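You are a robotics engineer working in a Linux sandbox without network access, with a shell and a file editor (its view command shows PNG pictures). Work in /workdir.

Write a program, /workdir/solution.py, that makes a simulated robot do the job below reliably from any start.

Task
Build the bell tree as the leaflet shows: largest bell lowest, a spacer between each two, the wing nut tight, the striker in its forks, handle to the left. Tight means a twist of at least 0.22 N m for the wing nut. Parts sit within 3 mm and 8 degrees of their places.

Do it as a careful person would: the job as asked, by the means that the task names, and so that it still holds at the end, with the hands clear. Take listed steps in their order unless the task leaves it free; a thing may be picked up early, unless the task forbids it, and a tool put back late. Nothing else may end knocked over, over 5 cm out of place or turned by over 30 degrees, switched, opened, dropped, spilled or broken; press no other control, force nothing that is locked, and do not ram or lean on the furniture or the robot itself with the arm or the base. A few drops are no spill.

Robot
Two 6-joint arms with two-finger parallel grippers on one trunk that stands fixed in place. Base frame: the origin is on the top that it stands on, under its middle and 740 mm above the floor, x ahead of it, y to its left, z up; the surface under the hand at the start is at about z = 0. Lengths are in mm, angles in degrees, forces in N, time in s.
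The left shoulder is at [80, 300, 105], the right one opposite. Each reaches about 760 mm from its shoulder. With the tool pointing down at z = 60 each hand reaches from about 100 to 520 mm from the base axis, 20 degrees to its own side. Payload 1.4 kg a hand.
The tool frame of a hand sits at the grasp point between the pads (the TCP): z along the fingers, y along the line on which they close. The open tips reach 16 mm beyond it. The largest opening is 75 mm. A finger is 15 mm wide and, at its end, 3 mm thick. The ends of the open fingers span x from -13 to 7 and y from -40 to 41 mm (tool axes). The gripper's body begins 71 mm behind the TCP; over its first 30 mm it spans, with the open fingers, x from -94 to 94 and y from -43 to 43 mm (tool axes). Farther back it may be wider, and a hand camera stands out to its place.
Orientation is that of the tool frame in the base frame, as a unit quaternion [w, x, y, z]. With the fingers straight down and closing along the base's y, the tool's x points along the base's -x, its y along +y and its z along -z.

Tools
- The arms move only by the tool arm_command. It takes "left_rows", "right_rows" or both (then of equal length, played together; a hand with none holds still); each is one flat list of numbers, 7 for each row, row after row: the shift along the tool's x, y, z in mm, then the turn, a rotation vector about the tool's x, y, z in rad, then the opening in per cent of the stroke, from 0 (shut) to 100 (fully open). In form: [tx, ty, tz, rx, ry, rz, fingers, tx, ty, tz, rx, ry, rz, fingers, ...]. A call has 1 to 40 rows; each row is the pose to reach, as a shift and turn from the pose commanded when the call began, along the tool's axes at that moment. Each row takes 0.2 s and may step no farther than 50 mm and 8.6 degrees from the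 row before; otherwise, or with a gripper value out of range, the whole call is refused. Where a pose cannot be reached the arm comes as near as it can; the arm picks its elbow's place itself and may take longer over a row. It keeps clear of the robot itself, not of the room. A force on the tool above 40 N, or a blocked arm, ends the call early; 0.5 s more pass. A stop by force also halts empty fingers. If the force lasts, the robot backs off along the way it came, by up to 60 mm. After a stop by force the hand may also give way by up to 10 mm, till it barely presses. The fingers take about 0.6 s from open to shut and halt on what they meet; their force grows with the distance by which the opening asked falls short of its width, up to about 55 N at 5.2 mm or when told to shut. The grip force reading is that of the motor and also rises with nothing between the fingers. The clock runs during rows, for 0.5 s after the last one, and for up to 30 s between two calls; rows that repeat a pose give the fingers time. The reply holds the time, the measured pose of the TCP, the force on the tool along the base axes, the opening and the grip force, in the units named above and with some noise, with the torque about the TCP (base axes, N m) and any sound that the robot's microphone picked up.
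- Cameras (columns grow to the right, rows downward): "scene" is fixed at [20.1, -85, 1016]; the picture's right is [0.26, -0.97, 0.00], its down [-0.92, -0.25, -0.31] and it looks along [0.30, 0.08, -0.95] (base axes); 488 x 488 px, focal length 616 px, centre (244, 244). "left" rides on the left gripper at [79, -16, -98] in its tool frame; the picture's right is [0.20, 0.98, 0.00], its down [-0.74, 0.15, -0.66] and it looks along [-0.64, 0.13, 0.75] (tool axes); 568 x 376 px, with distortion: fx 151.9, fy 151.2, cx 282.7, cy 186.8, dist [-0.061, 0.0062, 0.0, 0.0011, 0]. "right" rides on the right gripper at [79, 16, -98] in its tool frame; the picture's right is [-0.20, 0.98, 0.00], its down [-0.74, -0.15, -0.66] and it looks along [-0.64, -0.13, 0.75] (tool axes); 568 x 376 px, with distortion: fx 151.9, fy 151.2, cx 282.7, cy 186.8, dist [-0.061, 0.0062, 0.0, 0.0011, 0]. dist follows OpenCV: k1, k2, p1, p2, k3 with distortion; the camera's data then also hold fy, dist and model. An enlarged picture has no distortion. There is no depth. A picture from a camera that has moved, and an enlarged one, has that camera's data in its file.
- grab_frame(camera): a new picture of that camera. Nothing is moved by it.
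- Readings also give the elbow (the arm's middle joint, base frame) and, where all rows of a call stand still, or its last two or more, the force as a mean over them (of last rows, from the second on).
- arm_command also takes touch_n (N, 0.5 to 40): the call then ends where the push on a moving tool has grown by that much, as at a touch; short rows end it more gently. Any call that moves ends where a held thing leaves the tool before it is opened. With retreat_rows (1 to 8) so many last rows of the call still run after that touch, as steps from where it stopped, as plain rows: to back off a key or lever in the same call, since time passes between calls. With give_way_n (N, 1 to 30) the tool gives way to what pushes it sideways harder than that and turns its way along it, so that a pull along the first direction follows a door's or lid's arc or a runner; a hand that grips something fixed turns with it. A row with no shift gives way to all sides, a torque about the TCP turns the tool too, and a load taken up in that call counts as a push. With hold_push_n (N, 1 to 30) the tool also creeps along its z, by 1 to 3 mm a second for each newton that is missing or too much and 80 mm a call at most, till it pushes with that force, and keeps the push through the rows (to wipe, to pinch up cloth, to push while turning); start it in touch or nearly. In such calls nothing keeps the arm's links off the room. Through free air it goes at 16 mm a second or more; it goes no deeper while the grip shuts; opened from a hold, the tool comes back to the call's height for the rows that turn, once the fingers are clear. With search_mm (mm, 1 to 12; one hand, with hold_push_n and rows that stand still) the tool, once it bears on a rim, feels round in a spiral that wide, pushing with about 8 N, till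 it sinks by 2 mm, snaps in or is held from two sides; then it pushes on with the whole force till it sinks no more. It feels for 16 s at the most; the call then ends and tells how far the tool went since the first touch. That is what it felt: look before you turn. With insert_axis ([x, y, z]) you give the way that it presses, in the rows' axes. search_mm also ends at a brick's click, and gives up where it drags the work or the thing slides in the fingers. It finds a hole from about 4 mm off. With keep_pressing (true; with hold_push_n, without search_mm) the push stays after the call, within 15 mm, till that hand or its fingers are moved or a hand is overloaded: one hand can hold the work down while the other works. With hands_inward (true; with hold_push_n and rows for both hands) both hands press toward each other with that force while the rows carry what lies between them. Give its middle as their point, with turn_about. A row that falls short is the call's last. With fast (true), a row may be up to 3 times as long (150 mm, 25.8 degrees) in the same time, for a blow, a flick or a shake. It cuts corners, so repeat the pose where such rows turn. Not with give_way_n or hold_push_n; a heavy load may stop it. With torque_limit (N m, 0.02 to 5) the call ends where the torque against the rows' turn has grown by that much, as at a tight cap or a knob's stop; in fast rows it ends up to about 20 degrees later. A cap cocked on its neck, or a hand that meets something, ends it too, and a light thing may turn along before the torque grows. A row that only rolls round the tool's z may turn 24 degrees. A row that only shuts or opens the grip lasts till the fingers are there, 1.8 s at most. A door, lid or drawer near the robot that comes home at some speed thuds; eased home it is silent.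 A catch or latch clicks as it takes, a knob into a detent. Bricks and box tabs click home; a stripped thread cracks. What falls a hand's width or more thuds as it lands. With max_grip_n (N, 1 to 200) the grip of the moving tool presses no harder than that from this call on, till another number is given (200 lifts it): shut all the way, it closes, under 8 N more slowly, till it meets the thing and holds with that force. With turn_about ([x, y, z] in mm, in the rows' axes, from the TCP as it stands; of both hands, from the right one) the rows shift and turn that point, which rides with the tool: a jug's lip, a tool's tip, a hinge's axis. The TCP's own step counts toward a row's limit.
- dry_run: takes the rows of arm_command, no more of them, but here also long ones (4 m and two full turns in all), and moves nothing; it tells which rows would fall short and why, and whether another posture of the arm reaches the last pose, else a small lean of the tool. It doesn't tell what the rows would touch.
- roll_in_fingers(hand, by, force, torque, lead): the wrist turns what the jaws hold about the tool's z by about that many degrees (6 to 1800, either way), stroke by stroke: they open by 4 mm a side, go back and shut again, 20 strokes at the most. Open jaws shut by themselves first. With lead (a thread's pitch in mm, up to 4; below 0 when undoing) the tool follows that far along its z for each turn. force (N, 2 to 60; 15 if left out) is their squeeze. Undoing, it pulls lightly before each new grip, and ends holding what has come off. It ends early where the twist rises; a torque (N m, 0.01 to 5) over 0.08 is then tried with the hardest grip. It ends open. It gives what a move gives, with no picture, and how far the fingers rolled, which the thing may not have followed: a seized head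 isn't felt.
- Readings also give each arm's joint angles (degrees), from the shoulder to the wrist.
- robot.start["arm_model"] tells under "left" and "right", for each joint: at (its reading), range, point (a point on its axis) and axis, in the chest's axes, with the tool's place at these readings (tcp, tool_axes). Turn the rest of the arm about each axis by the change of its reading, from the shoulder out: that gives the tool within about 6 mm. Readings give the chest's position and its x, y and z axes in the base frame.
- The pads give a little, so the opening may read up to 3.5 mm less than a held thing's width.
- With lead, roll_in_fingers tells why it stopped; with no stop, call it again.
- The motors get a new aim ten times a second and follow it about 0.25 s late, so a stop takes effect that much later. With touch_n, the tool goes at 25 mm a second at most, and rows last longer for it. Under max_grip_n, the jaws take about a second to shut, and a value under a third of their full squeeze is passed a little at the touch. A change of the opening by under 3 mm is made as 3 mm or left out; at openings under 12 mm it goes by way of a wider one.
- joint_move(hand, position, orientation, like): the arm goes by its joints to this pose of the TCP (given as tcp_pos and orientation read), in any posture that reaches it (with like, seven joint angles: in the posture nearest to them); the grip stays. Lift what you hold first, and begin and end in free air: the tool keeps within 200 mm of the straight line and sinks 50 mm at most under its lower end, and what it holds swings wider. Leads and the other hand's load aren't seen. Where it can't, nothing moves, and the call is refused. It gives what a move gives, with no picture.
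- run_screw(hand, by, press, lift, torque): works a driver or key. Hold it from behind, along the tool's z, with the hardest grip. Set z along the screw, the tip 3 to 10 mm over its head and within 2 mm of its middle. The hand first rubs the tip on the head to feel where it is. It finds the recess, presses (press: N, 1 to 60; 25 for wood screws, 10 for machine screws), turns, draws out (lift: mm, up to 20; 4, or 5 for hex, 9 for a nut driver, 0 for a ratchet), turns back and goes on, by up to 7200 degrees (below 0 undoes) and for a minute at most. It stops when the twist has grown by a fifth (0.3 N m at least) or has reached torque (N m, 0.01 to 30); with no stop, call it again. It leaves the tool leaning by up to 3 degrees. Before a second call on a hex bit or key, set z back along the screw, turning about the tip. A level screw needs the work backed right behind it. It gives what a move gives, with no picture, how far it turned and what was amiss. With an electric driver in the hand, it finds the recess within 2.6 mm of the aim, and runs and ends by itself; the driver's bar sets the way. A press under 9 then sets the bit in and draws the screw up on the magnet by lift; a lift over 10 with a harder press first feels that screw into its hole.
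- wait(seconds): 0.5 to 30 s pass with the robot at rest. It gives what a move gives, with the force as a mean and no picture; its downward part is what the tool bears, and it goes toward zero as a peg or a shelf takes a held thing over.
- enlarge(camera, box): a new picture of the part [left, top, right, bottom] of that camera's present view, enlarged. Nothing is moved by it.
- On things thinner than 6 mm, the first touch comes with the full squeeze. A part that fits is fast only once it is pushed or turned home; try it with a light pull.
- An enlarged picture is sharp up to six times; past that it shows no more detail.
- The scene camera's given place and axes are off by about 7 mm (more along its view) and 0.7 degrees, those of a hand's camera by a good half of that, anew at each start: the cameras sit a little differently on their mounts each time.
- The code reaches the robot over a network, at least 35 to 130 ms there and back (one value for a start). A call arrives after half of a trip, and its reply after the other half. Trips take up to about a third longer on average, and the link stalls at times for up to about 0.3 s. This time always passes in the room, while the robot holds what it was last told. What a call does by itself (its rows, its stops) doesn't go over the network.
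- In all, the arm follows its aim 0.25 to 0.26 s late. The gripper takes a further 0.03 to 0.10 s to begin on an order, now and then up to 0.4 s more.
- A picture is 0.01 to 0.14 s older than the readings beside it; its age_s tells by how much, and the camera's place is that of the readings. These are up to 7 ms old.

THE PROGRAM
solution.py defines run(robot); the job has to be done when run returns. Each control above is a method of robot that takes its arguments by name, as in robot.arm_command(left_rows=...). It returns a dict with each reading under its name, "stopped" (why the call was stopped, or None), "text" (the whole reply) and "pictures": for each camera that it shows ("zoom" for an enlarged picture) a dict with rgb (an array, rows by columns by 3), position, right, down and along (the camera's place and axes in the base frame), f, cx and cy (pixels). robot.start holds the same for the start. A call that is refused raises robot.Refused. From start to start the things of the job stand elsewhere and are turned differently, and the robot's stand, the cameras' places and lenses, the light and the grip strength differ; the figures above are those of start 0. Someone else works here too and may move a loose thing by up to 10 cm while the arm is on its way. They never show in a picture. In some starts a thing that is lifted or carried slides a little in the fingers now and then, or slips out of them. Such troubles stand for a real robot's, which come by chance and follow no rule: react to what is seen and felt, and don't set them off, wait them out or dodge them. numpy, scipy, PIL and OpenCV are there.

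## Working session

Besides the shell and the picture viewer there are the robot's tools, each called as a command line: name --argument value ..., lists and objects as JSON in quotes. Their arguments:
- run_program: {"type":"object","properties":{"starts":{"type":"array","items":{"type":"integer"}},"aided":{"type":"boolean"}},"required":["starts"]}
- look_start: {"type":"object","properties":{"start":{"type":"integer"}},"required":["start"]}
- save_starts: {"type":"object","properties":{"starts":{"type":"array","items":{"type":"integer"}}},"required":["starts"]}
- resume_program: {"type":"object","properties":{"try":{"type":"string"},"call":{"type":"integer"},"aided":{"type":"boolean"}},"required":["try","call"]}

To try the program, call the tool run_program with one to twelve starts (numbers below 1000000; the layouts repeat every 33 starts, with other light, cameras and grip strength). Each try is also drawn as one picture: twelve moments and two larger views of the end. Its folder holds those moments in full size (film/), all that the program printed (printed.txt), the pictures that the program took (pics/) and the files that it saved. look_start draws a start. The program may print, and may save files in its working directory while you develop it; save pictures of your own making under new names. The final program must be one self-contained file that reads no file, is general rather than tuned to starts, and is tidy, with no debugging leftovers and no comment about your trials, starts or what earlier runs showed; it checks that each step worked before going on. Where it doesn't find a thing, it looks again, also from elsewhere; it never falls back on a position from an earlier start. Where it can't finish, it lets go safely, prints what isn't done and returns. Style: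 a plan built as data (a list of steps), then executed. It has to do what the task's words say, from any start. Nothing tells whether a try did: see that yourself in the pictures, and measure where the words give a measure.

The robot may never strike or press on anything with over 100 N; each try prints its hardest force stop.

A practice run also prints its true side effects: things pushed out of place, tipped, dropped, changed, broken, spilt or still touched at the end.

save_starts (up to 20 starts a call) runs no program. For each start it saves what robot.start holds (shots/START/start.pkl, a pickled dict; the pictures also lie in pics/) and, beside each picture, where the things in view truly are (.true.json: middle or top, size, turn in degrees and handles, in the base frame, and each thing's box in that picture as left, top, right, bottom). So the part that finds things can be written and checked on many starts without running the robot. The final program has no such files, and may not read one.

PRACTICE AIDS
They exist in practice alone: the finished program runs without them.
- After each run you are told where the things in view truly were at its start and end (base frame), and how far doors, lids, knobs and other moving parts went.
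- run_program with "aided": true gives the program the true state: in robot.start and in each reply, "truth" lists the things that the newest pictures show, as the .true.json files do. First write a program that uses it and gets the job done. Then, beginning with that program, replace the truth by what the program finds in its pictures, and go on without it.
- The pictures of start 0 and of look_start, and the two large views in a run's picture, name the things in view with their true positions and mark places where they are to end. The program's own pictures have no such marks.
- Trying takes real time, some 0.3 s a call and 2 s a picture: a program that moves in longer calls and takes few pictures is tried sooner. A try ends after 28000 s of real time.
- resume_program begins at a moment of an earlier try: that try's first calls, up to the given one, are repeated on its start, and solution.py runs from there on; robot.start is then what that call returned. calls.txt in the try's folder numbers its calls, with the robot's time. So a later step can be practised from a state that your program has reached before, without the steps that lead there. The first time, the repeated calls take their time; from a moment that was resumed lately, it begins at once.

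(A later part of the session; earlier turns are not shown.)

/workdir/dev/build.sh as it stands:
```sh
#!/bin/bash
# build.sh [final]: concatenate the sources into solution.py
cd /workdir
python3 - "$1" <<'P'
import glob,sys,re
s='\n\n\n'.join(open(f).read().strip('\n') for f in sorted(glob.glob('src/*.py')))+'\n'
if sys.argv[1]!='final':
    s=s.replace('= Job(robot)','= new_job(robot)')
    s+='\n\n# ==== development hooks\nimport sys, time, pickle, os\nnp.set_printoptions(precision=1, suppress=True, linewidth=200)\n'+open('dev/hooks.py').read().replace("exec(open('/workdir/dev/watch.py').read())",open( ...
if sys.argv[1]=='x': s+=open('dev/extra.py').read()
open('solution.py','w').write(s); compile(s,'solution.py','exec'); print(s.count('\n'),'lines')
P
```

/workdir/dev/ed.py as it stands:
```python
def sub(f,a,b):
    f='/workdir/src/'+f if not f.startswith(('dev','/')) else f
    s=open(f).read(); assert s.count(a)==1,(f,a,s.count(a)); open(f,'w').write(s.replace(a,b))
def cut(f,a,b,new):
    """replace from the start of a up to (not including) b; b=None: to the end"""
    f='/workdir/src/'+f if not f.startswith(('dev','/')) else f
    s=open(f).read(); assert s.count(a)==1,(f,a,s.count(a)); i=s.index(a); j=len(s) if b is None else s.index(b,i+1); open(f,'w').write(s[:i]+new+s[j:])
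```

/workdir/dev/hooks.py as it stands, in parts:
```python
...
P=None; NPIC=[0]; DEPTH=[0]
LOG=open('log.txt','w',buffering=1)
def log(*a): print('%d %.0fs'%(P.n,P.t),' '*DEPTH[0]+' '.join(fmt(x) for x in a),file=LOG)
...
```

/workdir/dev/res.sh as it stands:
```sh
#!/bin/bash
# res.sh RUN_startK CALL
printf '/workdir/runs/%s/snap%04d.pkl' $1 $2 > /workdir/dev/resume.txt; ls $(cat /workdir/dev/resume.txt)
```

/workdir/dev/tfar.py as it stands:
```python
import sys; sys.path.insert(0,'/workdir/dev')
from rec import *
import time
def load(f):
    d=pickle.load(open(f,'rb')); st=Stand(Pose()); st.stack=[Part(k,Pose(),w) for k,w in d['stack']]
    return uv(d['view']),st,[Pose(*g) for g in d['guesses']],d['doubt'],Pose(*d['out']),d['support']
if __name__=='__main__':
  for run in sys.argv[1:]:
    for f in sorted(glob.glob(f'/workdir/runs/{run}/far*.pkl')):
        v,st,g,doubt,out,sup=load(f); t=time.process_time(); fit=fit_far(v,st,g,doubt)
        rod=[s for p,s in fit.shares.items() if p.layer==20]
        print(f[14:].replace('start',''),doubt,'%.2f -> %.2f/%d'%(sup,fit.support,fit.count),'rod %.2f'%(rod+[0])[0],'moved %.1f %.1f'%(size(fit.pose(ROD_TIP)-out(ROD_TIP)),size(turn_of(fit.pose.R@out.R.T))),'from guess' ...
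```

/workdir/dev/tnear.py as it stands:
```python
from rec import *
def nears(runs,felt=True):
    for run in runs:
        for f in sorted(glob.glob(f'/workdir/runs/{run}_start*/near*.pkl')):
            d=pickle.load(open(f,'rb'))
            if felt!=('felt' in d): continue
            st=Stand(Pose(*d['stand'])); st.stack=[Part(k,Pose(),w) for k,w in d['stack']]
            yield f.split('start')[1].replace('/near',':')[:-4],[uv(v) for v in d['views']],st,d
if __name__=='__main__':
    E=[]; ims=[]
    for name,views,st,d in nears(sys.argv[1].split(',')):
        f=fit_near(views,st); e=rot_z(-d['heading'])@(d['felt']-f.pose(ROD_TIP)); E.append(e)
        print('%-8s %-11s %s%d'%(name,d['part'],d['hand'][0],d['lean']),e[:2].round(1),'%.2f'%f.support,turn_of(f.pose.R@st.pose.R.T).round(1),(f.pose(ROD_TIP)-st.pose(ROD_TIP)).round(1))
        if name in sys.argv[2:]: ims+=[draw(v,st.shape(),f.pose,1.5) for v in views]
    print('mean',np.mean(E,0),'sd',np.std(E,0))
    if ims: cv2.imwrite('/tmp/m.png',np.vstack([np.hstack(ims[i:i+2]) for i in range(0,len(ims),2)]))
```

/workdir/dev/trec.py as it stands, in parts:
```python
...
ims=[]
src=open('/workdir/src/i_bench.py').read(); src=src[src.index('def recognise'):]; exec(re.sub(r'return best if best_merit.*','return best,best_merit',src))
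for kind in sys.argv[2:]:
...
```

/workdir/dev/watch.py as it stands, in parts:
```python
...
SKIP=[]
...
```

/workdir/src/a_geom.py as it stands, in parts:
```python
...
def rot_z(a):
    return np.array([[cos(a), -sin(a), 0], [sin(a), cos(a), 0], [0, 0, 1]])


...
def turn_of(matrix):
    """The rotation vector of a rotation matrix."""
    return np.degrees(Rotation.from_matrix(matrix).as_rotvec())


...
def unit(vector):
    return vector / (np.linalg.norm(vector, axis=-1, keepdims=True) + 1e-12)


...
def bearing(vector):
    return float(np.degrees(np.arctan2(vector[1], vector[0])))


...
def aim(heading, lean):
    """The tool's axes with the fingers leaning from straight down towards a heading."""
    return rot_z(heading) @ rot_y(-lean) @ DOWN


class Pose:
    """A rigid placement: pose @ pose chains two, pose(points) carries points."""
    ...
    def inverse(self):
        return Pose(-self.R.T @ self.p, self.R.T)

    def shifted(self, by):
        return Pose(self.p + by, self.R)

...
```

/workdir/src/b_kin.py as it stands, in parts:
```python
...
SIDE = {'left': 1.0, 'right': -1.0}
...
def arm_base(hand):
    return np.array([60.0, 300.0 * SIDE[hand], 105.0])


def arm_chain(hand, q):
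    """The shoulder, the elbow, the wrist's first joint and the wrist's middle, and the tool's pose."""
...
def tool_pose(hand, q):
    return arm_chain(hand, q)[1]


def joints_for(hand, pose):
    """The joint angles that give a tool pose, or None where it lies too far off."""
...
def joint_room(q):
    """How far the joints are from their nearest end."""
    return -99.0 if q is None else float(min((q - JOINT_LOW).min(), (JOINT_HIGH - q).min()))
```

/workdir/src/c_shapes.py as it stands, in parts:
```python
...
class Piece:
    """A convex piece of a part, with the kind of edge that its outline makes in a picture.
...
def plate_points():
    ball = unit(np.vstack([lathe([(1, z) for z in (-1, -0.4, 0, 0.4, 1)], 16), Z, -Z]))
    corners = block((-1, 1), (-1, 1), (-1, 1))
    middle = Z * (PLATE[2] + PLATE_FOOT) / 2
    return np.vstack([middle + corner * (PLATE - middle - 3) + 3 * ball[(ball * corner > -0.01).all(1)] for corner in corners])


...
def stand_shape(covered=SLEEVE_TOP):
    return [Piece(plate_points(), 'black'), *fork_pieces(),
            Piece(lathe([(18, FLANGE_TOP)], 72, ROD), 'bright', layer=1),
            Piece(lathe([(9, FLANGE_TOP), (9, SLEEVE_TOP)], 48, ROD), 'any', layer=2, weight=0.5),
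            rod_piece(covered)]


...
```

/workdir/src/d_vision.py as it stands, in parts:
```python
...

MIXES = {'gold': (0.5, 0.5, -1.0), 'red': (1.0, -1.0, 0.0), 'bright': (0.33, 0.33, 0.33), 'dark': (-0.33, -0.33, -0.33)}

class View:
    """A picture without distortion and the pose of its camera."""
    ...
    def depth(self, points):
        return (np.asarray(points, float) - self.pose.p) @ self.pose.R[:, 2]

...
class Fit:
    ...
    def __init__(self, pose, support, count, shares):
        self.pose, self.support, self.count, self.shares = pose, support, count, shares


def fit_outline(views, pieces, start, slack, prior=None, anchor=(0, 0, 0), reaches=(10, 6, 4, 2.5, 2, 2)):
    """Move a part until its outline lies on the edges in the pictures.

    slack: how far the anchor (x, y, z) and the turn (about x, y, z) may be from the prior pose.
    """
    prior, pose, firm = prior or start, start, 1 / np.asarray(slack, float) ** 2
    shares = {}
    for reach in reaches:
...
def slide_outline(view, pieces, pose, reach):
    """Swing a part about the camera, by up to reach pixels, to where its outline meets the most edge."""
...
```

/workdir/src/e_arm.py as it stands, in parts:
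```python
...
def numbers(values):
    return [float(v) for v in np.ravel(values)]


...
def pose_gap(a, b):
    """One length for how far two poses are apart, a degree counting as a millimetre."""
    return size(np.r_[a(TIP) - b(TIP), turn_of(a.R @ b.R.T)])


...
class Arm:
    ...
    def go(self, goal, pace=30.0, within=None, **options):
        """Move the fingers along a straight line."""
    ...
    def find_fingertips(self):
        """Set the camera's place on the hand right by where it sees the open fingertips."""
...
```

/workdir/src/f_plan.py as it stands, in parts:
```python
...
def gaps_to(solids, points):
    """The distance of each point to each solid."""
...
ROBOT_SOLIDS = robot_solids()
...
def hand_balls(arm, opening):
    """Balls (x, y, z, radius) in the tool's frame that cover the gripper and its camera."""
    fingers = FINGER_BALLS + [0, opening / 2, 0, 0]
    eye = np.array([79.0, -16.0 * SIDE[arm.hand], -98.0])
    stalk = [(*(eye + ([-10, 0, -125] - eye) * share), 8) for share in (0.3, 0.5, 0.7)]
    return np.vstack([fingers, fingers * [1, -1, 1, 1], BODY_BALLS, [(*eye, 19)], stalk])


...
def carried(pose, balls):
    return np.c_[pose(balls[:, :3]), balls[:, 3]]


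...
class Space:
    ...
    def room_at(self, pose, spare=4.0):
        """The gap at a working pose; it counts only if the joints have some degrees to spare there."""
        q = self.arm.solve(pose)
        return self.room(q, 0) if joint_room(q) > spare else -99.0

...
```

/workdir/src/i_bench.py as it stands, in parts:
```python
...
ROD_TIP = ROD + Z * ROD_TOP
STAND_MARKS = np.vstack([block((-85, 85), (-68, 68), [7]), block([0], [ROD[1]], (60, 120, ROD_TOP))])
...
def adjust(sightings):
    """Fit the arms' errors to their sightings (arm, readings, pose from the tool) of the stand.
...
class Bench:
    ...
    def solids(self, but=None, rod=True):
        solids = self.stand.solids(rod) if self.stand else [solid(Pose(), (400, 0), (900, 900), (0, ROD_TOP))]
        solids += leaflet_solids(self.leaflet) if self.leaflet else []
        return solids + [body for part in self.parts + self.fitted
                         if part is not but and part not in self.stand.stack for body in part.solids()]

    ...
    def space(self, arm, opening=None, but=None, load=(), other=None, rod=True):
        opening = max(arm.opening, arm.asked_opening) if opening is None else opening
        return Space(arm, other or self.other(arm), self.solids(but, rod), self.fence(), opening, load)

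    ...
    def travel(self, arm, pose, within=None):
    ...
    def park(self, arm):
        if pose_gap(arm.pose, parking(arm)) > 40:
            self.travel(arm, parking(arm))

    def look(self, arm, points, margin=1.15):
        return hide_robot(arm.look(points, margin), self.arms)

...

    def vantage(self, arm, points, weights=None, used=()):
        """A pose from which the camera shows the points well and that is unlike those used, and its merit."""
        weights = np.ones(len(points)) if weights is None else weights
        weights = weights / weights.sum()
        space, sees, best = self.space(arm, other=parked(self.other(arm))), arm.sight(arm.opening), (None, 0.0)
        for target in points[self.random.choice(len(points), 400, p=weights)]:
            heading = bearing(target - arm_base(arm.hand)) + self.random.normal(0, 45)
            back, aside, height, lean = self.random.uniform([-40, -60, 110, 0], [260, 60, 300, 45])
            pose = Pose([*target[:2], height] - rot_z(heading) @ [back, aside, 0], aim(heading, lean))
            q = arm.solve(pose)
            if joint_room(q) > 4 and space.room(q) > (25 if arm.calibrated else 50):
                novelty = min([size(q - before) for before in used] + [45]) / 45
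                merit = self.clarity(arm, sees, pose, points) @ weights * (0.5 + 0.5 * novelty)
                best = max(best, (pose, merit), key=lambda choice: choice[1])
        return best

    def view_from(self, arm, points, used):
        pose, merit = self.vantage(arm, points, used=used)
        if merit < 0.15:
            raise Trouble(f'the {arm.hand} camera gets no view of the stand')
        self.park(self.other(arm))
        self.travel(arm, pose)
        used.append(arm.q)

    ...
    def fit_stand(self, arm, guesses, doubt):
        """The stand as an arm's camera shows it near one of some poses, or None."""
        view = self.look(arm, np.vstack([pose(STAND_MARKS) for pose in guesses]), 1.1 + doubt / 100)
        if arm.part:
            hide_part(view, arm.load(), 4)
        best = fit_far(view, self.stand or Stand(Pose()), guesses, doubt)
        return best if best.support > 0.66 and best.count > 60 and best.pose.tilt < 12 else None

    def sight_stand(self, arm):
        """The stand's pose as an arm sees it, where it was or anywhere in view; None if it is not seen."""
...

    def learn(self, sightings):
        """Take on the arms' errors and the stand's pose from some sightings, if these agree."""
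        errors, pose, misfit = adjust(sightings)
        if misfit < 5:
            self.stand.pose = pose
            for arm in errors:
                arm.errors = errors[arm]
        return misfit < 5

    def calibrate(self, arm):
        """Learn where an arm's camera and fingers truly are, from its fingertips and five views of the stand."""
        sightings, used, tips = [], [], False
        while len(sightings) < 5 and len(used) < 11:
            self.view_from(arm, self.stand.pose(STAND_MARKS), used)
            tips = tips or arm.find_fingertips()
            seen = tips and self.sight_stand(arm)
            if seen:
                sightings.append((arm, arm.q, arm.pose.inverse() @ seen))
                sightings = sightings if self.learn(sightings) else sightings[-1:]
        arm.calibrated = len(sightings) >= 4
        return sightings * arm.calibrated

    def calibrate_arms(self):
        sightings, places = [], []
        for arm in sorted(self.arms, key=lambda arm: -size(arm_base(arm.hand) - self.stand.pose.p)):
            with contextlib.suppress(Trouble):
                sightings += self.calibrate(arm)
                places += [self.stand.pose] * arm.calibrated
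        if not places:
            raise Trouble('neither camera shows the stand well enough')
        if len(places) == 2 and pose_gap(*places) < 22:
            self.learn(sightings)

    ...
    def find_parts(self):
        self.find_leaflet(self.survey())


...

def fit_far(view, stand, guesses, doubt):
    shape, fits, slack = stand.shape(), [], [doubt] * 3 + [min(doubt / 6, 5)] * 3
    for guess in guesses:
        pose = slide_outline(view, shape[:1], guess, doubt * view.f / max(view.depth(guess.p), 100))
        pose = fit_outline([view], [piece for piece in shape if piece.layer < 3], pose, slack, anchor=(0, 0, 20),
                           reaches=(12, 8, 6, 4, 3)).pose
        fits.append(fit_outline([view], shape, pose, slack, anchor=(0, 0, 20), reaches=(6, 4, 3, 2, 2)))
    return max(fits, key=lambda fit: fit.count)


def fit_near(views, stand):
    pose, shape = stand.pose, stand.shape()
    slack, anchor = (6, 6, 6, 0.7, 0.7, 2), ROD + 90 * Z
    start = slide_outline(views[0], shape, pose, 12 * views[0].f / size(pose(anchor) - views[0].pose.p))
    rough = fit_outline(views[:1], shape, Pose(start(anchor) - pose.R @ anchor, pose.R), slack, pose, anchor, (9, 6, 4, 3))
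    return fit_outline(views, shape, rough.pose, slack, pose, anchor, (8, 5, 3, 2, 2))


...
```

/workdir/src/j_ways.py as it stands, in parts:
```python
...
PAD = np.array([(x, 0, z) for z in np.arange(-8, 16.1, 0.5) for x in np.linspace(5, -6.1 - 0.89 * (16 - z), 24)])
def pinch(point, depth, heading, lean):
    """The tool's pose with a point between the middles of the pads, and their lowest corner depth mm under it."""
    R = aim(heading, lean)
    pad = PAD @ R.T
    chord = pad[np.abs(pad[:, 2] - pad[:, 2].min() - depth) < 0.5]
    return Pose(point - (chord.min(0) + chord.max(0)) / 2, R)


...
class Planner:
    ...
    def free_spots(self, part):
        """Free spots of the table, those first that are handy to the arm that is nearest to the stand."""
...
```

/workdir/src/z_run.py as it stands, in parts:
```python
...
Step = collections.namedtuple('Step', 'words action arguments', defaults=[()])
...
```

```bash
cd /workdir && cp /tmp/src_bak1/d_vision.py src/ && python3 - <<'P'
import sys; sys.path.insert(0,'dev')
from ed import *
sub('d_vision.py',"""MIXES = {'gold': (0.5, 0.5, -1.0), 'red': (1.0, -1.0, 0.0), 'bright': (0.33, 0.33, 0.33), 'dark': (-0.33, -0.33, -0.33)}""",
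"""MIXES = {'gold': (0.5, 0.5, -1.0), 'red': (1.0, -1.0, 0.0), 'grey': (1.3, 0.0, -1.5),
         'bright': (0.33, 0.33, 0.33), 'dark': (-0.33, -0.33, -0.33)}""")
sub('c_shapes.py',"Piece(plate_points(), 'black')","Piece(plate_points(), 'grey')")
sub('d_vision.py',"""        self.pose, self.support, self.count, self.shares = pose, support, count, shares
""","""        self.pose, self.support, self.count, self.shares = pose, support, count, shares

    @property
    def evenness(self):
        \"\"\"The share that was found, with each kind of piece counting the same however long its outline is.\"\"\"
        kinds = collections.defaultdict(list)
        for piece, share in self.shares.items():
            kinds[piece.layer, piece.weight].append(share)
        return np.mean([np.mean(shares) for shares in kinds.values()] or [0.0])
""")
cut('i_bench.py',"def fit_far(","def fit_near(","""def fit_far(view, stand, guesses, doubt):
    \"\"\"Fit the stand by its plate first, and once more by all but its plate, whose shadow may mislead.\"\"\"
    def fit(pieces, pose, reaches):
        return fit_outline([view], pieces, pose, [doubt] * 3 + [min(doubt / 6, 5)] * 3, anchor=20 * Z, reaches=reaches)

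    shape, fits = stand.shape(), []
    for guess in guesses:
        pose = slide_outline(view, shape[:1], guess, doubt * view.f / max(view.depth(guess.p), 100))
        pose = fit([piece for piece in shape if piece.layer < 3], pose, (12, 8, 6, 4, 3)).pose
        fits.append(fit(shape, pose, (6, 4, 3, 2, 2)))
        fits.append(fit(shape, fit(shape[1:], fits[-1].pose, (8, 5, 3)).pose, (3, 2, 2)))
    return max(fits, key=lambda fit: fit.evenness * fit.count)


""")
P
cat > /tmp/t5.py <<'P'
import sys; sys.path.insert(0,'/workdir/dev')
from tfar import *
from tnear import nears
data=[(f[23:].replace('start','').replace('far0','')[:-4],)+load(f) for f in sorted(glob.glob('/workdir/runs/037*/far*.pkl'))]
N=list(nears(['030','035'],False))[::3]; print(len(N))
for mix in [(-.33,-.33,-.33),(1.3,0,-1.5),(1.5,0,-1.5),(1,0,-1.5)]:
    MIXES['grey']=mix; out=[]
    for name,v,st,g,doubt,o,sup in data:
        v.maps={}; f=fit_far(v,st,g,doubt); out.append((f.support,f.evenness))
    out=np.array(out); print(mix,out.mean(0).round(3).tolist(),[(d[0],round(o[0],2),round(o[1],2)) for d,o in zip(data,out.tolist()) if min(o)<.78],flush=True)
    out=[]
    for name,views,st,d in N:
        for v in views: v.maps={}
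        f=fit_near(views,st); out.append((f.support,f.evenness,*(f.pose(ROD_TIP)-Pose(*d['out'])(ROD_TIP))))
    out=np.array(out); print('  near',out.mean(0).round(3).tolist(),out.std(0),out.min(0))
P
python3 /tmp/t5.py
```

```text
34
(-0.33, -0.33, -0.33) [0.878, 0.845] [('0/014', 0.63, 0.46), ('0/023', 0.61, 0.47), ('0/024', 0.67, 0.55), ('13/026', 0.77, 0.85), ('20/036', 0.88, 0.76), ('26/014', 0.89, 0.76), ('26/025', 0.7, 0.48), ('31/027', 0.57, 0.44), ('31/028', 0.52, 0.53), ('5/014', 0.89, 0.76), ('5/023', 0.53, 0.49), ('5/024', 0.67, 0.56)]
  near [0.851, 0.846, 0.764, 0.338, -0.877] [0.07 0.07 0.93 0.68 0.6 ] [ 0.68  0.6  -1.41 -1.13 -2.  ]
(1.3, 0, -1.5) [0.913, 0.888] [('0/014', 0.51, 0.57), ('0/024', 0.84, 0.77), ('13/026', 0.77, 0.85), ('20/036', 0.88, 0.76), ('26/014', 0.89, 0.77), ('5/014', 0.89, 0.77)]
  near [0.849, 0.846, 0.787, 0.354, -0.882] [0.07 0.07 0.94 0.68 0.58] [ 0.68  0.61 -1.38 -1.16 -2.03]
(1.5, 0, -1.5) [0.923, 0.896] [('0/024', 0.82, 0.77), ('20/036', 0.88, 0.77)]
  near [0.851, 0.849, 0.779, 0.353, -0.86] [0.07 0.07 0.93 0.67 0.58] [ 0.67  0.6  -1.41 -1.18 -2.08]
(1, 0, -1.5) [0.902, 0.878] [('0/014', 0.52, 0.57), ('0/024', 0.6, 0.62), ('13/026', 0.77, 0.86), ('20/036', 0.89, 0.77), ('31/028', 0.55, 0.55), ('5/014', 0.89, 0.76)]
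  near [0.85, 0.847, 0.78, 0.342, -0.877] [0.07 0.07 0.93 0.68 0.59] [ 0.68  0.61 -1.38 -1.14 -2.02]
```

```bash
cd /workdir && sed -i "s/'grey': (1.3, 0.0, -1.5)/'grey': (1.5, 0.0, -1.5)/" src/d_vision.py && for r in runs/037_* runs/036_* runs/035_* runs/030_*; do echo $r $(grep adjust $r/log.txt | awk '{printf "%s:%s ", $4,$6}'); done; grep -n "STEP lay" -A60 runs/035_start14/log.txt | cut -c1-190 | head -70
```

```text
runs/037_start0 1:0.3 2:1.6 3:3.0 4:2.8 5:4.3 1:0.1 2:0.5 3:0.5 4:1.6 5:2.3 10:4.3
runs/037_start13 1:0.2 2:2.0 3:2.0 4:2.2 5:2.5 1:0.1 2:0.2 3:0.7 4:0.8 5:0.9 10:2.5
runs/037_start20 1:0.1 2:1.1 3:2.1 4:2.5 5:3.4 1:0.0 2:0.4 3:0.9 4:2.1 5:2.2 10:3.4
runs/037_start26 1:0.2 2:1.0 3:1.9 4:1.8 5:2.7 1:0.1 2:0.6 3:1.2 4:1.2 5:1.9 10:2.7
runs/037_start31 1:0.2 2:0.7 3:1.0 4:1.7 5:1.7 1:0.1 2:0.8 3:1.3 4:1.2 5:1.6 10:1.7
runs/037_start5 1:0.2 2:0.9 3:1.6 4:2.2 5:2.1 1:0.1 2:0.6 3:0.7 4:0.6 5:1.5 10:2.0
runs/036_start0
runs/035_start14
runs/030_start14
187:904 1245s STEP lay the striker in its forks
188-904 1245s > take striker<[ 329.5 -387.6    8. ] y-9 t1> right lean 20 turned 0 at [0. 0. 0.]
189-907 1251s   inspect -> striker<[ 329.8 -390.4    7.8] y-8 t1> 0.99/100 
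190-907 1251s  confirm right striker<[ 329.8 -390.4    7.8] y-8 t1> -> True  
191-908 1253s  move z27 off [-0.8  0.6 -1.3] 0.5 deg op 23.60 F [0.9 0.1 2.3]
192-909 1253s  refit striker moved [-0.7 -0.6 -0.6] turn [-0.  -0.2 -0.1] 0.99/108
193-910 1254s  move z9 off [-1.   0.7 -0.6] 0.4 deg op 23.60 F [0.3 0.8 1. ]
194-911 1254s  refit striker moved [-0.3 -0.   0.1] turn [-0.  -0.2 -0.2] 0.99/108
195-918 1262s  move z4 off [ 0.2 -1.1  0.5] 0.2 deg op 23.60 F [ 3.3 -0.9 -0.4]
196-920 1265s  move z49 off [-0.4 -0.3 -0.9] 0.0 deg op 4.60 F [-0.1  1.3 -3. ]
197-921 1265s   refit striker moved [-0.7  0.3 -0.1] turn [ 0.1 -0.1 -0.1] 1.00/86
198-921 1265s  sight_held -> True 0.99/108 0.99/108 1.00/86 
199-923 1269s  refit striker moved [ 0.   0.2 -0.8] turn [-0.1 -0.2 -0.1] 1.00/88
200-923 1269s sight_held -> True 1.00/88 
201-925 1269s sight_near -> <[ 393.3 -123.2    0.6] y24 t2> 0.91/668 0.91/668 
202-925 1269s  seat [ -4.7 -73.5  79.1]
203-927 1272s move z43 off [ 0.8  0.7 -0.8] 0.2 deg op 4.60 F [ 2.6 -1.  -0.5]
204-928 1272s  refit striker moved [ 0.1 -0.  -0.3] turn [ 0.  -0.1 -0. ] 0.95/83
205-928 1272s sight_held -> True 0.95/83 
206-930 1272s sight_near -> <[ 393.9 -123.7    0.8] y24 t1> 0.82/612 0.82/612 
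207-930 1272s  seat [ -6.9 -65.2  46.7]
208-937 1281s move z29 off [ 1.3 -0.8  0.9] 0.5 deg op 4.60 seat [ -6.8 -67.3  33.6] F [ 1.7 -1.5  4.5]
209-939 1284s move z69 off [ 0.9  0.2 -2. ] 0.3 deg op 14.50 F [-1.2 -0.4 -2. ]
210-941 1284s  sight_near -> <[ 394.2 -123.7    0.8] y24 t2> 0.84/319 0.82/639 
211-942 1284s sight_fitted -> None 0.45/40 
212-945 1289s  sight_near -> <[ 393.8 -127.8    1. ] y23 t1> 0.84/269 0.78/528 
213-946 1289s sight_fitted -> None 0.19/32 
214-949 1295s  sight_near -> <[ 395.5 -125.4   -1.7] y24 t1> 0.78/254 0.74/529 
215-950 1295s sight_fitted -> None 0.16/27 
216-950 1295s > recover
217-955 1306s > scan right
218-956 1306s scan -> view  
219-957 1310s > scan right
220-958 1310s scan -> view  
221-959 1316s > scan right
222-960 1316s scan -> view  
223-962 1324s > scan left
224-963 1324s scan -> view  
225-965 1330s > scan right
226-966 1330s scan -> view  
227-968 1336s > scan left
228-969 1336s scan -> view  
229-971 1342s > scan right
230-972 1342s scan -> view  
231-973 1345s > scan right
232-974 1345s scan -> view  
233-975 1349s > scan right
234-976 1349s scan -> view  
235-977 1354s > scan right
236-978 1354s scan -> view  
237-979 1357s > scan right
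238-980 1357s scan -> view  
239-982 1364s > scan left
240-983 1364s scan -> view  
241-984 1369s > scan left
242-985 1369s scan -> view  
243-987 1375s > scan right
244-988 1375s scan -> view  
245-988 1375s SURVEY 14 missing [[striker 0]] stand <[ 395.5 -125.4    0. ] y24 t0>
246-988 1375s > recover
247-993 1384s > scan right
```

```bash
cd /workdir && python3 - <<'P'
import sys; sys.path.insert(0,'dev')
from ed import *
sub('i_bench.py',"""        return best if best.support > 0.66 and best.count > 60 and best.pose.tilt < 12 else None""",
"""        return best if min(best.support, best.evenness) > 0.66 and best.count > 60 and best.pose.tilt < 12 else None""")
cut('i_bench.py',"    def learn(self, sightings):","    def calibrate_arms(self):",'''    def learn(self, sightings):
        """Take on the arms' errors and the stand's pose from those of some sightings that agree, and give these.

        One sighting that fits badly is left out; a gross misfit means that the stand was moved before the last.
        """
        misfit = adjust(sightings)[2]
        if misfit > 15:
            sightings = sightings[-1:]
        elif misfit > 4:
            sightings = min(itertools.combinations(sightings, len(sightings) - 1), key=lambda fewer: adjust(fewer)[2])
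        errors, self.stand.pose, _ = adjust(sightings)
        for arm in errors:
            arm.errors = errors[arm]
        return list(sightings)

    def calibrate(self, arm):
        """Learn where an arm's camera and fingers truly are, from its fingertips and five views of the stand."""
        sightings, used, tips = [], [], False
        while len(sightings) < 5 and len(used) < 11:
            self.view_from(arm, self.stand.pose(STAND_MARKS), used)
            tips = tips or arm.find_fingertips()
            seen = tips and self.sight_stand(arm)
            if seen:
                sightings = self.learn(sightings + [(arm, arm.q, arm.pose.inverse() @ seen)])
        arm.calibrated = len(sightings) >= 4
        return sightings * arm.calibrated

''')
sub('i_bench.py',"if len(places) == 2 and pose_gap(*places) < 22:","if len(places) == 2 and pose_gap(*places) < 22 and adjust(sightings)[2] < 6:")
# side view
sub('i_bench.py','''    def vantage(self, arm, points, weights=None, used=()):
        """A pose from which the camera shows the points well and that is unlike those used, and its merit."""''',
'''    def vantage(self, arm, points, weights=None, used=(), across=None):
        """A pose from which the camera shows the points well and that is unlike those used, and its merit.

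        across is a direction along which the camera should not look.
        """''')
sub('i_bench.py',"""* (0.5 + 0.5 * novelty)
""","""* (0.5 + 0.5 * novelty)
                merit *= 1 if across is None else 1 - (unit(pose(arm.mount.p) - points.mean(0)) @ across) ** 2
""")
sub('i_bench.py',"""    def view_from(self, arm, points, used):
        pose, merit = self.vantage(arm, points, used=used)""","""    def view_from(self, arm, points, used, across=None):
        pose, merit = self.vantage(arm, points, used=used, across=across)""")
P
grep -l "drag" runs/*/log.txt; for f in $(grep -l "drag" runs/*/log.txt); do grep -n -A14 "> drag" $f | cut -c1-170 | head -40; done
```

```text
runs/026_start9/log.txt
47:59 74s > drag 96 mm bell<[ 409.5 -164.1   -0.6] y-0 t1>
48-65 119s   inspect -> 96 mm bell<[ 407.3 -166.8    2.1] y-0 t2> 0.93/116 0.97/136 
49-65 119s  confirm right 96 mm bell<[ 407.3 -166.8    2.1] y-0 t2> -> True  
50-69 123s  move z43 off [0.5 0.3 0.4] 0.2 deg op 0.00 F [ 0.2 -0.1 -2.9]
51-70 125s  move z30 off [-0.4 -6.4  8.5] 1.9 deg op 0.00 F [-0.1  0.   2.1]
52-71 129s  move z33 off [-1.1 -0.5 -0.1] 0.4 deg op 0.00 F [ 2.1  2.  -0.1]
53-72 130s  move z63 off [-1.4 -4.9  6.4] 1.6 deg op 0.00 F [-0.6  0.9 -1.7]
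54-73 130s   inspect -> None 0.06/6 0.06/6 
55-73 130s  confirm right 96 mm bell<[ 382.5 -243.3    2.1] y-0 t2> -> False  
56-74 135s > scan right
57-76 135s  inspect -> 96 mm bell<[ 411.2 -172.8   -3.4] y-0 t2> 0.98/127 0.99/178 
58-76 135s scan -> view  
59-76 135s SURVEY 1 missing [] stand <[343.    5.5   0. ] y-12 t0>
60:76 135s > drag 96 mm bell<[ 411.2 -172.8   -3.4] y-0 t2>
61-80 176s   inspect -> 96 mm bell<[ 411.2 -163.8   -0.4] y0 t0> 0.92/119 0.96/137 
62-80 176s  confirm left 96 mm bell<[ 411.2 -163.8   -0.4] y0 t0> -> True  
63-87 184s  move z41 off [-0.1 -0.6  0.4] 0.3 deg op 0.00 F [-0.4 -0.2 -1.2]
64-88 185s  move z28 off [1.8 2.7 9.6] 1.5 deg op 0.00 F [ 0.2 -0.2  1.5]
65-89 189s  move z31 off [ -1.8  -0.9 -11.3] 1.2 deg op 0.00 F [ 3.  -2.6 -0.7]
66-90 190s  move z50 off [ 1.4 -1.7 -9.2] 0.9 deg op 0.00 F [-0.2  0.9 -1.6]
67-91 190s   inspect -> None 0.08/11 0.08/12 
68-91 190s  confirm left 96 mm bell<[ 379.3 -117.8   -0.4] y0 t0> -> False  
69-93 200s > scan right
70-95 200s  inspect -> 96 mm bell<[ 409.1 -167.1   -2. ] y-0 t1> 0.99/119 0.99/173 
71-95 200s scan -> view  
72-95 200s SURVEY 1 missing [] stand <[343.    5.5   0. ] y-12 t0>
73:95 200s > drag 96 mm bell<[ 409.1 -167.1   -2. ] y-0 t1>
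74-103 244s   inspect -> 96 mm bell<[ 412.  -161.1    0.2] y0 t0> 0.96/110 0.95/127 
75-103 244s  confirm left 96 mm bell<[ 412.  -161.1    0.2] y0 t0> -> True  
76-107 248s  move z43 off [-0.7  0.5 -0.1] 0.3 deg op 0.00 F [-2.4  4.9 -0.5]
77-108 250s  move z30 off [ 2.1 -0.5  9.4] 0.9 deg op 0.00 F [ 0.5 -0.7  1.9]
78-109 253s  move z33 off [ 0.9  2.2 -3.4] 0.1 deg op 0.00 F [ 3.4 -2.4 -0.8]
79-110 254s  move z59 off [ 0.7 -1.2 -0.1] 0.5 deg op 0.00 F [ 0.4  0.6 -1.9]
80-111 254s   inspect -> None 0.08/8 0.08/9 
81-111 254s  confirm left 96 mm bell<[ 365.1 -133.3    0.2] y0 t0> -> False  
82-113 263s > scan right
83-115 263s  inspect -> 96 mm bell<[ 407.4 -165.    -1.2] y-0 t1> 0.99/119 0.99/190 
84-115 263s scan -> view  
85-115 263s SURVEY 1 missing [] stand <[343.    5.5   0. ] y-12 t0>
86:115 263s > drag 96 mm bell<[ 407.4 -165.    -1.2] y-0 t1>
```

```bash
cd /workdir && cat dev/extra.py | head -30; ls runs/037_start5/snap*; grep -h -A3 "dry_run" runs/0[01]*/printed.txt | head -10
cat > dev/extra.py <<'P'

def experiment(job):
    b=job.bench; L,R=b.arms
    b.find_parts()
    # dry runs near the left foot
    b.travel(L,Pose([230,300,150],aim(0,-10)))
    def dry(arm,pose):
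        q=joints_for(arm.hand,pose)
        if joint_room(q)<1: return 'joint'
        step=tool_pose(arm.hand,arm.sent).inverse()@pose
        t=P.dry_run(**{arm.hand+'_rows':numbers([*step.p,*np.radians(turn_of(step.R)),45])})['text']
        return t.replace('\n',' ')[:230]
    for r,lean,h in [(75,l,h) for l in (-40,-25,-10,0) for h in (0,45,-45,90)]+[(r,0,0) for r in (85,95,105,115,125)]:
        pose=pinch(np.array([60+r,300,4.5]),3,h,lean); log('DRY',r,lean,h,'cam',pose([79,-16,-98])-[60,300,0]); print(r,lean,h,dry(L,pose),file=LOG)
    b.park(L)
    pl=job.planner; part=b.parts[0]
    for lean in (30,62,68):
        for spot in pl.free_spots(b.parts[-1]):
            h=bearing(spot-arm_base('right')); sp=b.space(R,20)
            pose=Pose([*spot[:2],70],aim(h,lean))
            if sp.room_at(pose)>20 and gaps_to(np.array(b.solids()),pose(np.array([[79,16,-98],[0,0,16]]))*[1,1,0]).min()>40: break
        R.asked_opening=20
        b.travel(R,pose)
        for z in range(60,-10,-3):
            if min(Pose([0,0,z],pose.R)(PAD)[:,2].min(),Pose([0,0,z],pose.R)([79,16,-98])[2]-10)>16: continue
            R.go(Pose([*spot[:2],z],pose.R),pace=8,free=False)
            lag=R.pose.p[2]-z
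            log('LOW',lean,z,'lag %.1f'%lag,'pad %.1f'%R.pose(PAD)[:,2].min(),'eye %.1f'%R.pose([79,16,-98])[2],'F',np.array(R.reply['right_ft_force']))
            if lag>7: break
        v=View(P.enlarge(camera='scene',box=[0,0,488,488])['pictures']['zoom'])
        R.go(pose)
    raise SystemExit
def make_plan(job): SKIP.clear(); return [Step('x',experiment,(job,))]
P
dev/build.sh x; tail -3 runs/037_start5/calls.txt
```

```text
def make_plan(job):
    b=job.bench
    def foot():
        L,R=b.arms
        pts=block((20,110),(200,400),(0,50,150)); used=[]
        for k in range(3):
            b.view_from(R,pts,used)
            v=R.look(pts,1.05); pickle.dump(dict(pv(v),q=L.q),open('foot%d.pkl'%k,'wb'))
        b.park(R)
    return [Step('raise the hands', b.raise_hands),Step('find the stand', b.find_stand),Step('cal', b.calibrate_arms),Step('foot',foot)]
runs/037_start5/snap0000.pkl
runs/037_start5/snap0008.pkl
runs/037_start5/snap0014.pkl
runs/037_start5/snap0040.pkl
2451 lines
46 72.2 s arm_command
47 72.3 s enlarge
48 77.0 s arm_command
```

```bash
cd /workdir && dev/res.sh 037_start5 40
```

```text
/workdir/runs/037_start5/snap0040.pkl
```

resume_program --try "037_start5" --call 40

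```text
start 5: the program ran to its end; ended at 133 s after 75 calls; force stops 1, the hardest at 49 N; side effects: none; picture: runs/038_start5/film.png
truly, at the start (base frame, mm): bell tree stand middle [417.0, -190.0, 89.0], turned 38.0 degrees; cup bell middle [659.0, -252.0, 18.0], turned -62.0 degrees; spacer middle [233.0, -187.0, 5.0], turned -125.0 degrees; cup bell middle [210.0, 68.0, 17.0], turned -20.0 degrees; spacer middle [265.0, -124.0, 5.0], turned -41.0 degrees; cup bell middle [627.0, -400.0, 16.0], turned -49.0 degrees; spacer middle [265.0, -218.0, 5.0], turned -135.0 degrees; cup bell middle [336.0, 0.0, 15.0], turned -41.0 degrees; spacer middle [281.0, -59.0, 5.0], turned -31.0 degrees; cup bell middle [766.0, -311.0, 14.0], turned -46.0 degrees; spacer middle [65.0, -108.0, 5.0], turned -34.0 degrees; cup bell middle [544.0, -296.0, 13.0], turned -150.0 degrees; striker middle [571.0, -459.0, 7.0], turned -52.0 degrees; wing nut middle [326.0, -106.0, 11.0], turned -37.0 degrees; leaflet middle [674.0, 27.0, 133.0], turned -37.0 degrees
truly, at the end (base frame, mm): bell tree stand middle [417.0, -190.0, 89.0], turned 38.0 degrees; cup bell middle [659.0, -252.0, 18.0], turned -62.0 degrees; cup bell middle [210.0, 68.0, 17.0], turned -20.0 degrees; spacer middle [265.0, -124.0, 5.0], turned -41.0 degrees; cup bell middle [627.0, -400.0, 16.0], turned -49.0 degrees; cup bell middle [336.0, 0.0, 15.0], turned -41.0 degrees; spacer middle [281.0, -59.0, 5.0], turned -31.0 degrees; cup bell middle [766.0, -311.0, 14.0], turned -46.0 degrees; spacer middle [65.0, -108.0, 5.0], turned -34.0 degrees; cup bell middle [544.0, -296.0, 13.0], turned -150.0 degrees; striker middle [571.0, -459.0, 7.0], turned -52.0 degrees; leaflet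 middle [674.0, 27.0, 133.0], turned -37.0 degrees
```

```bash
cd /workdir && cut -c1-260 runs/038_start5/log.txt | grep -v "inspect\|scan"
```

```text
40 0s STEP x
64 87s SURVEY 5 missing [] stand <[ 417.6 -190.8    0. ] y38 t0>
65 87s guess_leaflet -> <[592.5 -50.    0. ] y-37 t0>  
66 92s TEXT left hand out of reach, approached as far as the arm can: row 12 (row 12: joint 4 at its e
66 92s DRY 75 -40 0 cam [ 73.2 -16.  143.5]
67 92s TEXT left hand would fall short: row 1 (row 1: the arm would meet the robot's body; short by 21
75 -40 0 left hand would fall short: row 1 (row 1: the arm would meet the robot's body; short by 21.0 mm and 4.0 degrees; no clear posture reaches the last pose from here; it does with the tool turned by [-7.0, 11.0, 7.0] degrees about the
67 92s DRY 75 -40 45 cam [ 85.  -12.6 143.5]
75 -40 45 every row is in reach
68 92s DRY 75 -40 -45 cam [ 62.4 -10.  143.5]
69 92s TEXT left hand would fall short: row 1 (row 1: the arm would meet the robot's body; short by 37
75 -40 -45 left hand would fall short: row 1 (row 1: the arm would meet the robot's body; short by 37.0 mm and 13.0 degrees; no clear posture reaches the last pose from here; it does with the tool turned by [3.0, 13.0, 7.0] degrees about the
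69 92s DRY 75 -40 90 cam [ 91.   -1.8 143.5]
70 92s TEXT left hand would fall short: row 1 (row 1: the arm would meet the robot's body; short by 29
75 -40 90 left hand would fall short: row 1 (row 1: the arm would meet the robot's body; short by 29.0 mm and 17.0 degrees; no clear posture reaches the last pose from here; it does with the tool turned by [-19.0, 18.0, -14.0] degrees about
70 92s DRY 75 -25 0 cam [ 45.8 -16.  140.8]
71 92s TEXT left hand would fall short: row 1 (row 1: the arm would meet the robot's body; short by 44
75 -25 0 left hand would fall short: row 1 (row 1: the arm would meet the robot's body; short by 44.0 mm and 3.0 degrees; no clear posture reaches the last pose from here; it does with the tool turned by [-17.0, 23.0, 9.0] degrees about th
71 92s DRY 75 -25 45 cam [ 65.6 -32.  140.8]
75 -25 45 every row is in reach
72 92s DRY 75 -25 -45 cam [ 43.    9.4 140.8]
73 92s TEXT left hand would fall short: row 1 (row 1: the arm would meet the robot's body; short by 49
75 -25 -45 left hand would fall short: row 1 (row 1: the arm would meet the robot's body; short by 49.0 mm and 15.0 degrees; no clear posture reaches the last pose from here; it does with the tool turned by [-18.0, 21.0, 12.0] degrees about 
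73 92s DRY 75 -25 90 cam [ 91.  -29.2 140.8]
74 92s TEXT left hand would fall short: row 1 (row 1: the arm would meet the robot's body; short by 42
75 -25 90 left hand would fall short: row 1 (row 1: the arm would meet the robot's body; short by 42.0 mm and 24.0 degrees; no clear posture reaches the last pose from here; it does with the tool turned by [-19.0, 21.0, -9.0] degrees about 
74 92s DRY 75 -10 0 cam [ 14.3 -16.  128.5]
75 92s TEXT left hand would fall short: row 1 (row 1: the arm would meet the robot's body; short by 64
75 -10 0 left hand would fall short: row 1 (row 1: the arm would meet the robot's body; short by 64.0 mm and 1.0 degrees; no clear posture reaches the last pose from here; it does with the tool turned by [23.0, 19.0, -3.0] degrees about th
75 92s DRY 75 -10 45 cam [ 43.4 -54.3 128.5]
75 -10 45 every row is in reach
76 92s DRY 75 -10 -45 cam [ 20.7  31.6 128.5]
77 92s TEXT left hand would fall short: row 1 (row 1: the arm would meet the robot's body; short by 63
75 -10 -45 left hand would fall short: row 1 (row 1: the arm would meet the robot's body; short by 63.0 mm and 19.0 degrees; no clear posture reaches the last pose from here; it does with the tool turned by [-9.0, 11.0, 2.0] degrees about th
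77 92s DRY 75 -10 90 cam [ 91.  -60.7 128.5]
78 92s TEXT left hand would fall short: row 1 (row 1: the arm would meet the robot's body; short by 50
75 -10 90 left hand would fall short: row 1 (row 1: the arm would meet the robot's body; short by 50.0 mm and 29.0 degrees; no clear posture reaches the last pose from here)
78 92s DRY 75 0 0 cam [ -5.9 -16.  115.5]
79 92s TEXT left hand would fall short: row 1 (row 1: the arm would meet the robot's body; short by 74
75 0 0 left hand would fall short: row 1 (row 1: the arm would meet the robot's body; short by 74.0 mm and 6.0 degrees; no clear posture reaches the last pose from here)
79 92s DRY 75 0 45 cam [ 29.1 -68.5 115.5]
80 92s TEXT left hand would fall short: row 1 (row 1: the arm would meet the robot's body; short by 21
75 0 45 left hand would fall short: row 1 (row 1: the arm would meet the robot's body; short by 21.0 mm and 6.0 degrees; no clear posture reaches the last pose from here; it does with the tool turned by [-10.0, 12.0, 0.0] degrees about th
80 92s DRY 75 0 -45 cam [  6.5  45.9 115.5]
81 92s TEXT left hand would fall short: row 1 (row 1: the arm would meet the robot's body; short by 71
75 0 -45 left hand would fall short: row 1 (row 1: the arm would meet the robot's body; short by 71.0 mm and 22.0 degrees; no clear posture reaches the last pose from here; it does with the tool turned by [3.0, 30.0, 0.0] degrees about the
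81 92s DRY 75 0 90 cam [ 91.  -80.9 115.5]
82 92s TEXT left hand would fall short: row 1 (row 1: the arm would meet the robot's body; short by 54
75 0 90 left hand would fall short: row 1 (row 1: the arm would meet the robot's body; short by 54.0 mm and 31.0 degrees; no clear posture reaches the last pose from here)
82 92s DRY 85 0 0 cam [  4.1 -16.  115.5]
83 92s TEXT left hand would fall short: row 1 (row 1: the arm would meet the robot's body; short by 68
85 0 0 left hand would fall short: row 1 (row 1: the arm would meet the robot's body; short by 68.0 mm and 5.0 degrees; no clear posture reaches the last pose from here)
83 92s DRY 95 0 0 cam [ 14.1 -16.  115.5]
84 92s TEXT left hand would fall short: row 1 (row 1: the arm would meet the robot's body; short by 61
95 0 0 left hand would fall short: row 1 (row 1: the arm would meet the robot's body; short by 61.0 mm and 5.0 degrees; no clear posture reaches the last pose from here; it does with the tool turned by [23.0, 19.0, 0.0] degrees about the
84 92s DRY 105 0 0 cam [ 24.1 -16.  115.5]
85 92s TEXT left hand would fall short: row 1 (row 1: the arm would meet the robot's body; short by 55
105 0 0 left hand would fall short: row 1 (row 1: the arm would meet the robot's body; short by 55.0 mm and 5.0 degrees; no clear posture reaches the last pose from here; it does with the tool turned by [3.0, 30.0, 0.0] degrees about the 
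85 92s DRY 115 0 0 cam [ 34.1 -16.  115.5]
86 92s TEXT left hand would fall short: row 1 (row 1: the arm would meet the robot's body; short by 50
115 0 0 left hand would fall short: row 1 (row 1: the arm would meet the robot's body; short by 50.0 mm and 4.0 degrees; no clear posture reaches the last pose from here; it does with the tool turned by [3.0, 30.0, 0.0] degrees about the 
86 92s DRY 125 0 0 cam [ 44.1 -16.  115.5]
87 92s TEXT left hand would fall short: row 1 (row 1: the arm would meet the robot's body; short by 44
125 0 0 left hand would fall short: row 1 (row 1: the arm would meet the robot's body; short by 44.0 mm and 4.0 degrees; no clear posture reaches the last pose from here; it does with the tool turned by [-19.0, 23.0, 0.0] degrees about th
90 101s LOW 30 30 lag 1.2 pad 14.9 eye 76.7 F [ 0.8 -0.5  1. ]
91 102s LOW 30 27 lag 1.7 pad 12.4 eye 74.1 F [-0.4 -0.5  1.4]
92 103s LOW 30 24 lag 1.6 pad 9.3 eye 71.0 F [-0.4 -0.7  2.2]
93 104s LOW 30 21 lag 2.1 pad 6.7 eye 68.6 F [-0.5 -0.1  1.6]
94 106s LOW 30 18 lag 2.4 pad 4.0 eye 65.9 F [-0.7 -1.6  6.4]
95 107s LOW 30 15 lag 5.2 pad 3.8 eye 65.7 F [-1.  -3.9  9. ]
96 108s LOW 30 12 lag 8.1 pad 3.7 eye 65.4 F [-1.8 -4.1 13.3]
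100 114s LOW 62 48 lag -0.7 pad 35.3 eye 24.0 F [-1.1 -0.8  2.6]
101 115s LOW 62 45 lag 0.1 pad 33.2 eye 21.4 F [-1.2 -0.5  2.2]
102 116s LOW 62 42 lag -1.0 pad 29.0 eye 17.7 F [-1.3 -0.2  1.6]
103 118s LOW 62 39 lag 0.5 pad 27.5 eye 16.2 F [-3.8 -5.7 15.9]
104 119s LOW 62 36 lag 2.2 pad 26.2 eye 15.6 F [-3.2 -7.2 19.4]
105 120s LOW 62 33 lag 4.8 pad 25.8 eye 15.5 F [ -5.8 -12.8  29.9]
106 121s LOW 62 30 lag 6.9 pad 24.7 eye 15.2 F [ -5.5 -13.   36.2]
107 123s STOP stopped in row 4 (right hand): the force on the tool passed its limit at 49 N (the reading
107 123s LOW 62 27 lag 11.3 pad 26.1 eye 16.8 F [-1.  -1.9  7.7]
112 131s LOW 68 60 lag 2.5 pad 51.9 eye 26.0 F [-2.1 -4.  -0.4]
113 132s LOW 68 57 lag 7.1 pad 53.6 eye 26.2 F [1.  0.7 1.4]
115 133s END cpu 9
```

```bash
cd /workdir && cat > dev/extra.py <<'P'

def experiment(job):
    b=job.bench; rs=np.random.RandomState(1); out=[]
    for arm in b.arms:
        foot=arm_base(arm.hand)*[1,1,0]; s=SIDE[arm.hand]
        b.travel(arm,Pose(foot+[250,0,215],aim(0,25)))
        n=0
        while n<260:
            az=rs.uniform(-100,60)*s; r=rs.uniform(65,190) if n<190 else rs.uniform(190,330)
            if n>=190: az=rs.uniform(-105,-60)*s
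            pose=pinch(foot+rot_z(az)@[r,0,rs.choice([4.5,50])],3,az+rs.uniform(-100,100),rs.uniform(-42,45))
            q=joints_for(arm.hand,pose)
            if joint_room(q)<3: continue
            hand=carried(pose,hand_balls(arm,38)); sh=arm_chain(arm.hand,q)[0][0]
            g=min((np.linalg.norm(hand[:,:3]-sh,axis=1)-hand[:,3]).min()-45,(gaps_to(np.array(ROBOT_SOLIDS[:2]),hand[:,:3])-hand[:,3:]).min())
            if not -15<g<30: continue
            q0=joints_for(arm.hand,pose.shifted(rot_z(az)@[70,0,0]*(n<190)+(n>=190)*80*X+20*Z))
            if joint_room(q0)<1: continue
            rows=[]
            for p in (tool_pose(arm.hand,(q0+arm.sent)/2),tool_pose(arm.hand,q0),pose):
                step=tool_pose(arm.hand,arm.sent).inverse()@p; rows+=[*step.p,*np.radians(turn_of(step.R)),50]
            t=P._r.dry_run(**{arm.hand+'_rows':numbers(rows)})['text']
            out.append((arm.hand,q,t)); n+=1
        b.park(arm)
    pickle.dump(out,open('dry.pkl','wb'))
    raise SystemExit
def make_plan(job): SKIP.clear(); return [Step('x',experiment,(job,))]
P
dev/build.sh x
```

```text
2445 lines
```

resume_program --try "037_start5" --call 40

```text
start 5: the program ran to its end; ended at 113 s after 524 calls; force stops 0; side effects: none; picture: runs/039_start5/film.png
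truly, at the start (base frame, mm): bell tree stand middle [417.0, -190.0, 89.0], turned 38.0 degrees; cup bell middle [659.0, -252.0, 18.0], turned -62.0 degrees; spacer middle [233.0, -187.0, 5.0], turned -125.0 degrees; cup bell middle [210.0, 68.0, 17.0], turned -20.0 degrees; spacer middle [265.0, -124.0, 5.0], turned -41.0 degrees; cup bell middle [627.0, -400.0, 16.0], turned -49.0 degrees; spacer middle [265.0, -218.0, 5.0], turned -135.0 degrees; cup bell middle [336.0, 0.0, 15.0], turned -41.0 degrees; spacer middle [281.0, -59.0, 5.0], turned -31.0 degrees; cup bell middle [766.0, -311.0, 14.0], turned -46.0 degrees; spacer middle [65.0, -108.0, 5.0], turned -34.0 degrees; cup bell middle [544.0, -296.0, 13.0], turned -150.0 degrees; striker middle [571.0, -459.0, 7.0], turned -52.0 degrees; wing nut middle [326.0, -106.0, 11.0], turned -37.0 degrees; leaflet middle [674.0, 27.0, 133.0], turned -37.0 degrees
truly, at the end (base frame, mm): bell tree stand middle [417.0, -190.0, 89.0], turned 38.0 degrees; cup bell middle [659.0, -252.0, 18.0], turned -62.0 degrees; spacer middle [233.0, -187.0, 5.0], turned -125.0 degrees; cup bell middle [210.0, 68.0, 17.0], turned -20.0 degrees; spacer middle [265.0, -124.0, 5.0], turned -41.0 degrees; cup bell middle [627.0, -400.0, 16.0], turned -49.0 degrees; spacer middle [265.0, -218.0, 5.0], turned -135.0 degrees; cup bell middle [336.0, 0.0, 15.0], turned -41.0 degrees; spacer middle [281.0, -59.0, 5.0], turned -31.0 degrees; cup bell middle [766.0, -311.0, 14.0], turned -46.0 degrees; spacer middle [65.0, -108.0, 5.0], turned -34.0 degrees; cup bell middle [544.0, -296.0, 13.0], turned -150.0 degrees; striker middle [571.0, -459.0, 7.0], turned -52.0 degrees; wing nut middle [326.0, -106.0, 11.0], turned -37.0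 degrees
```

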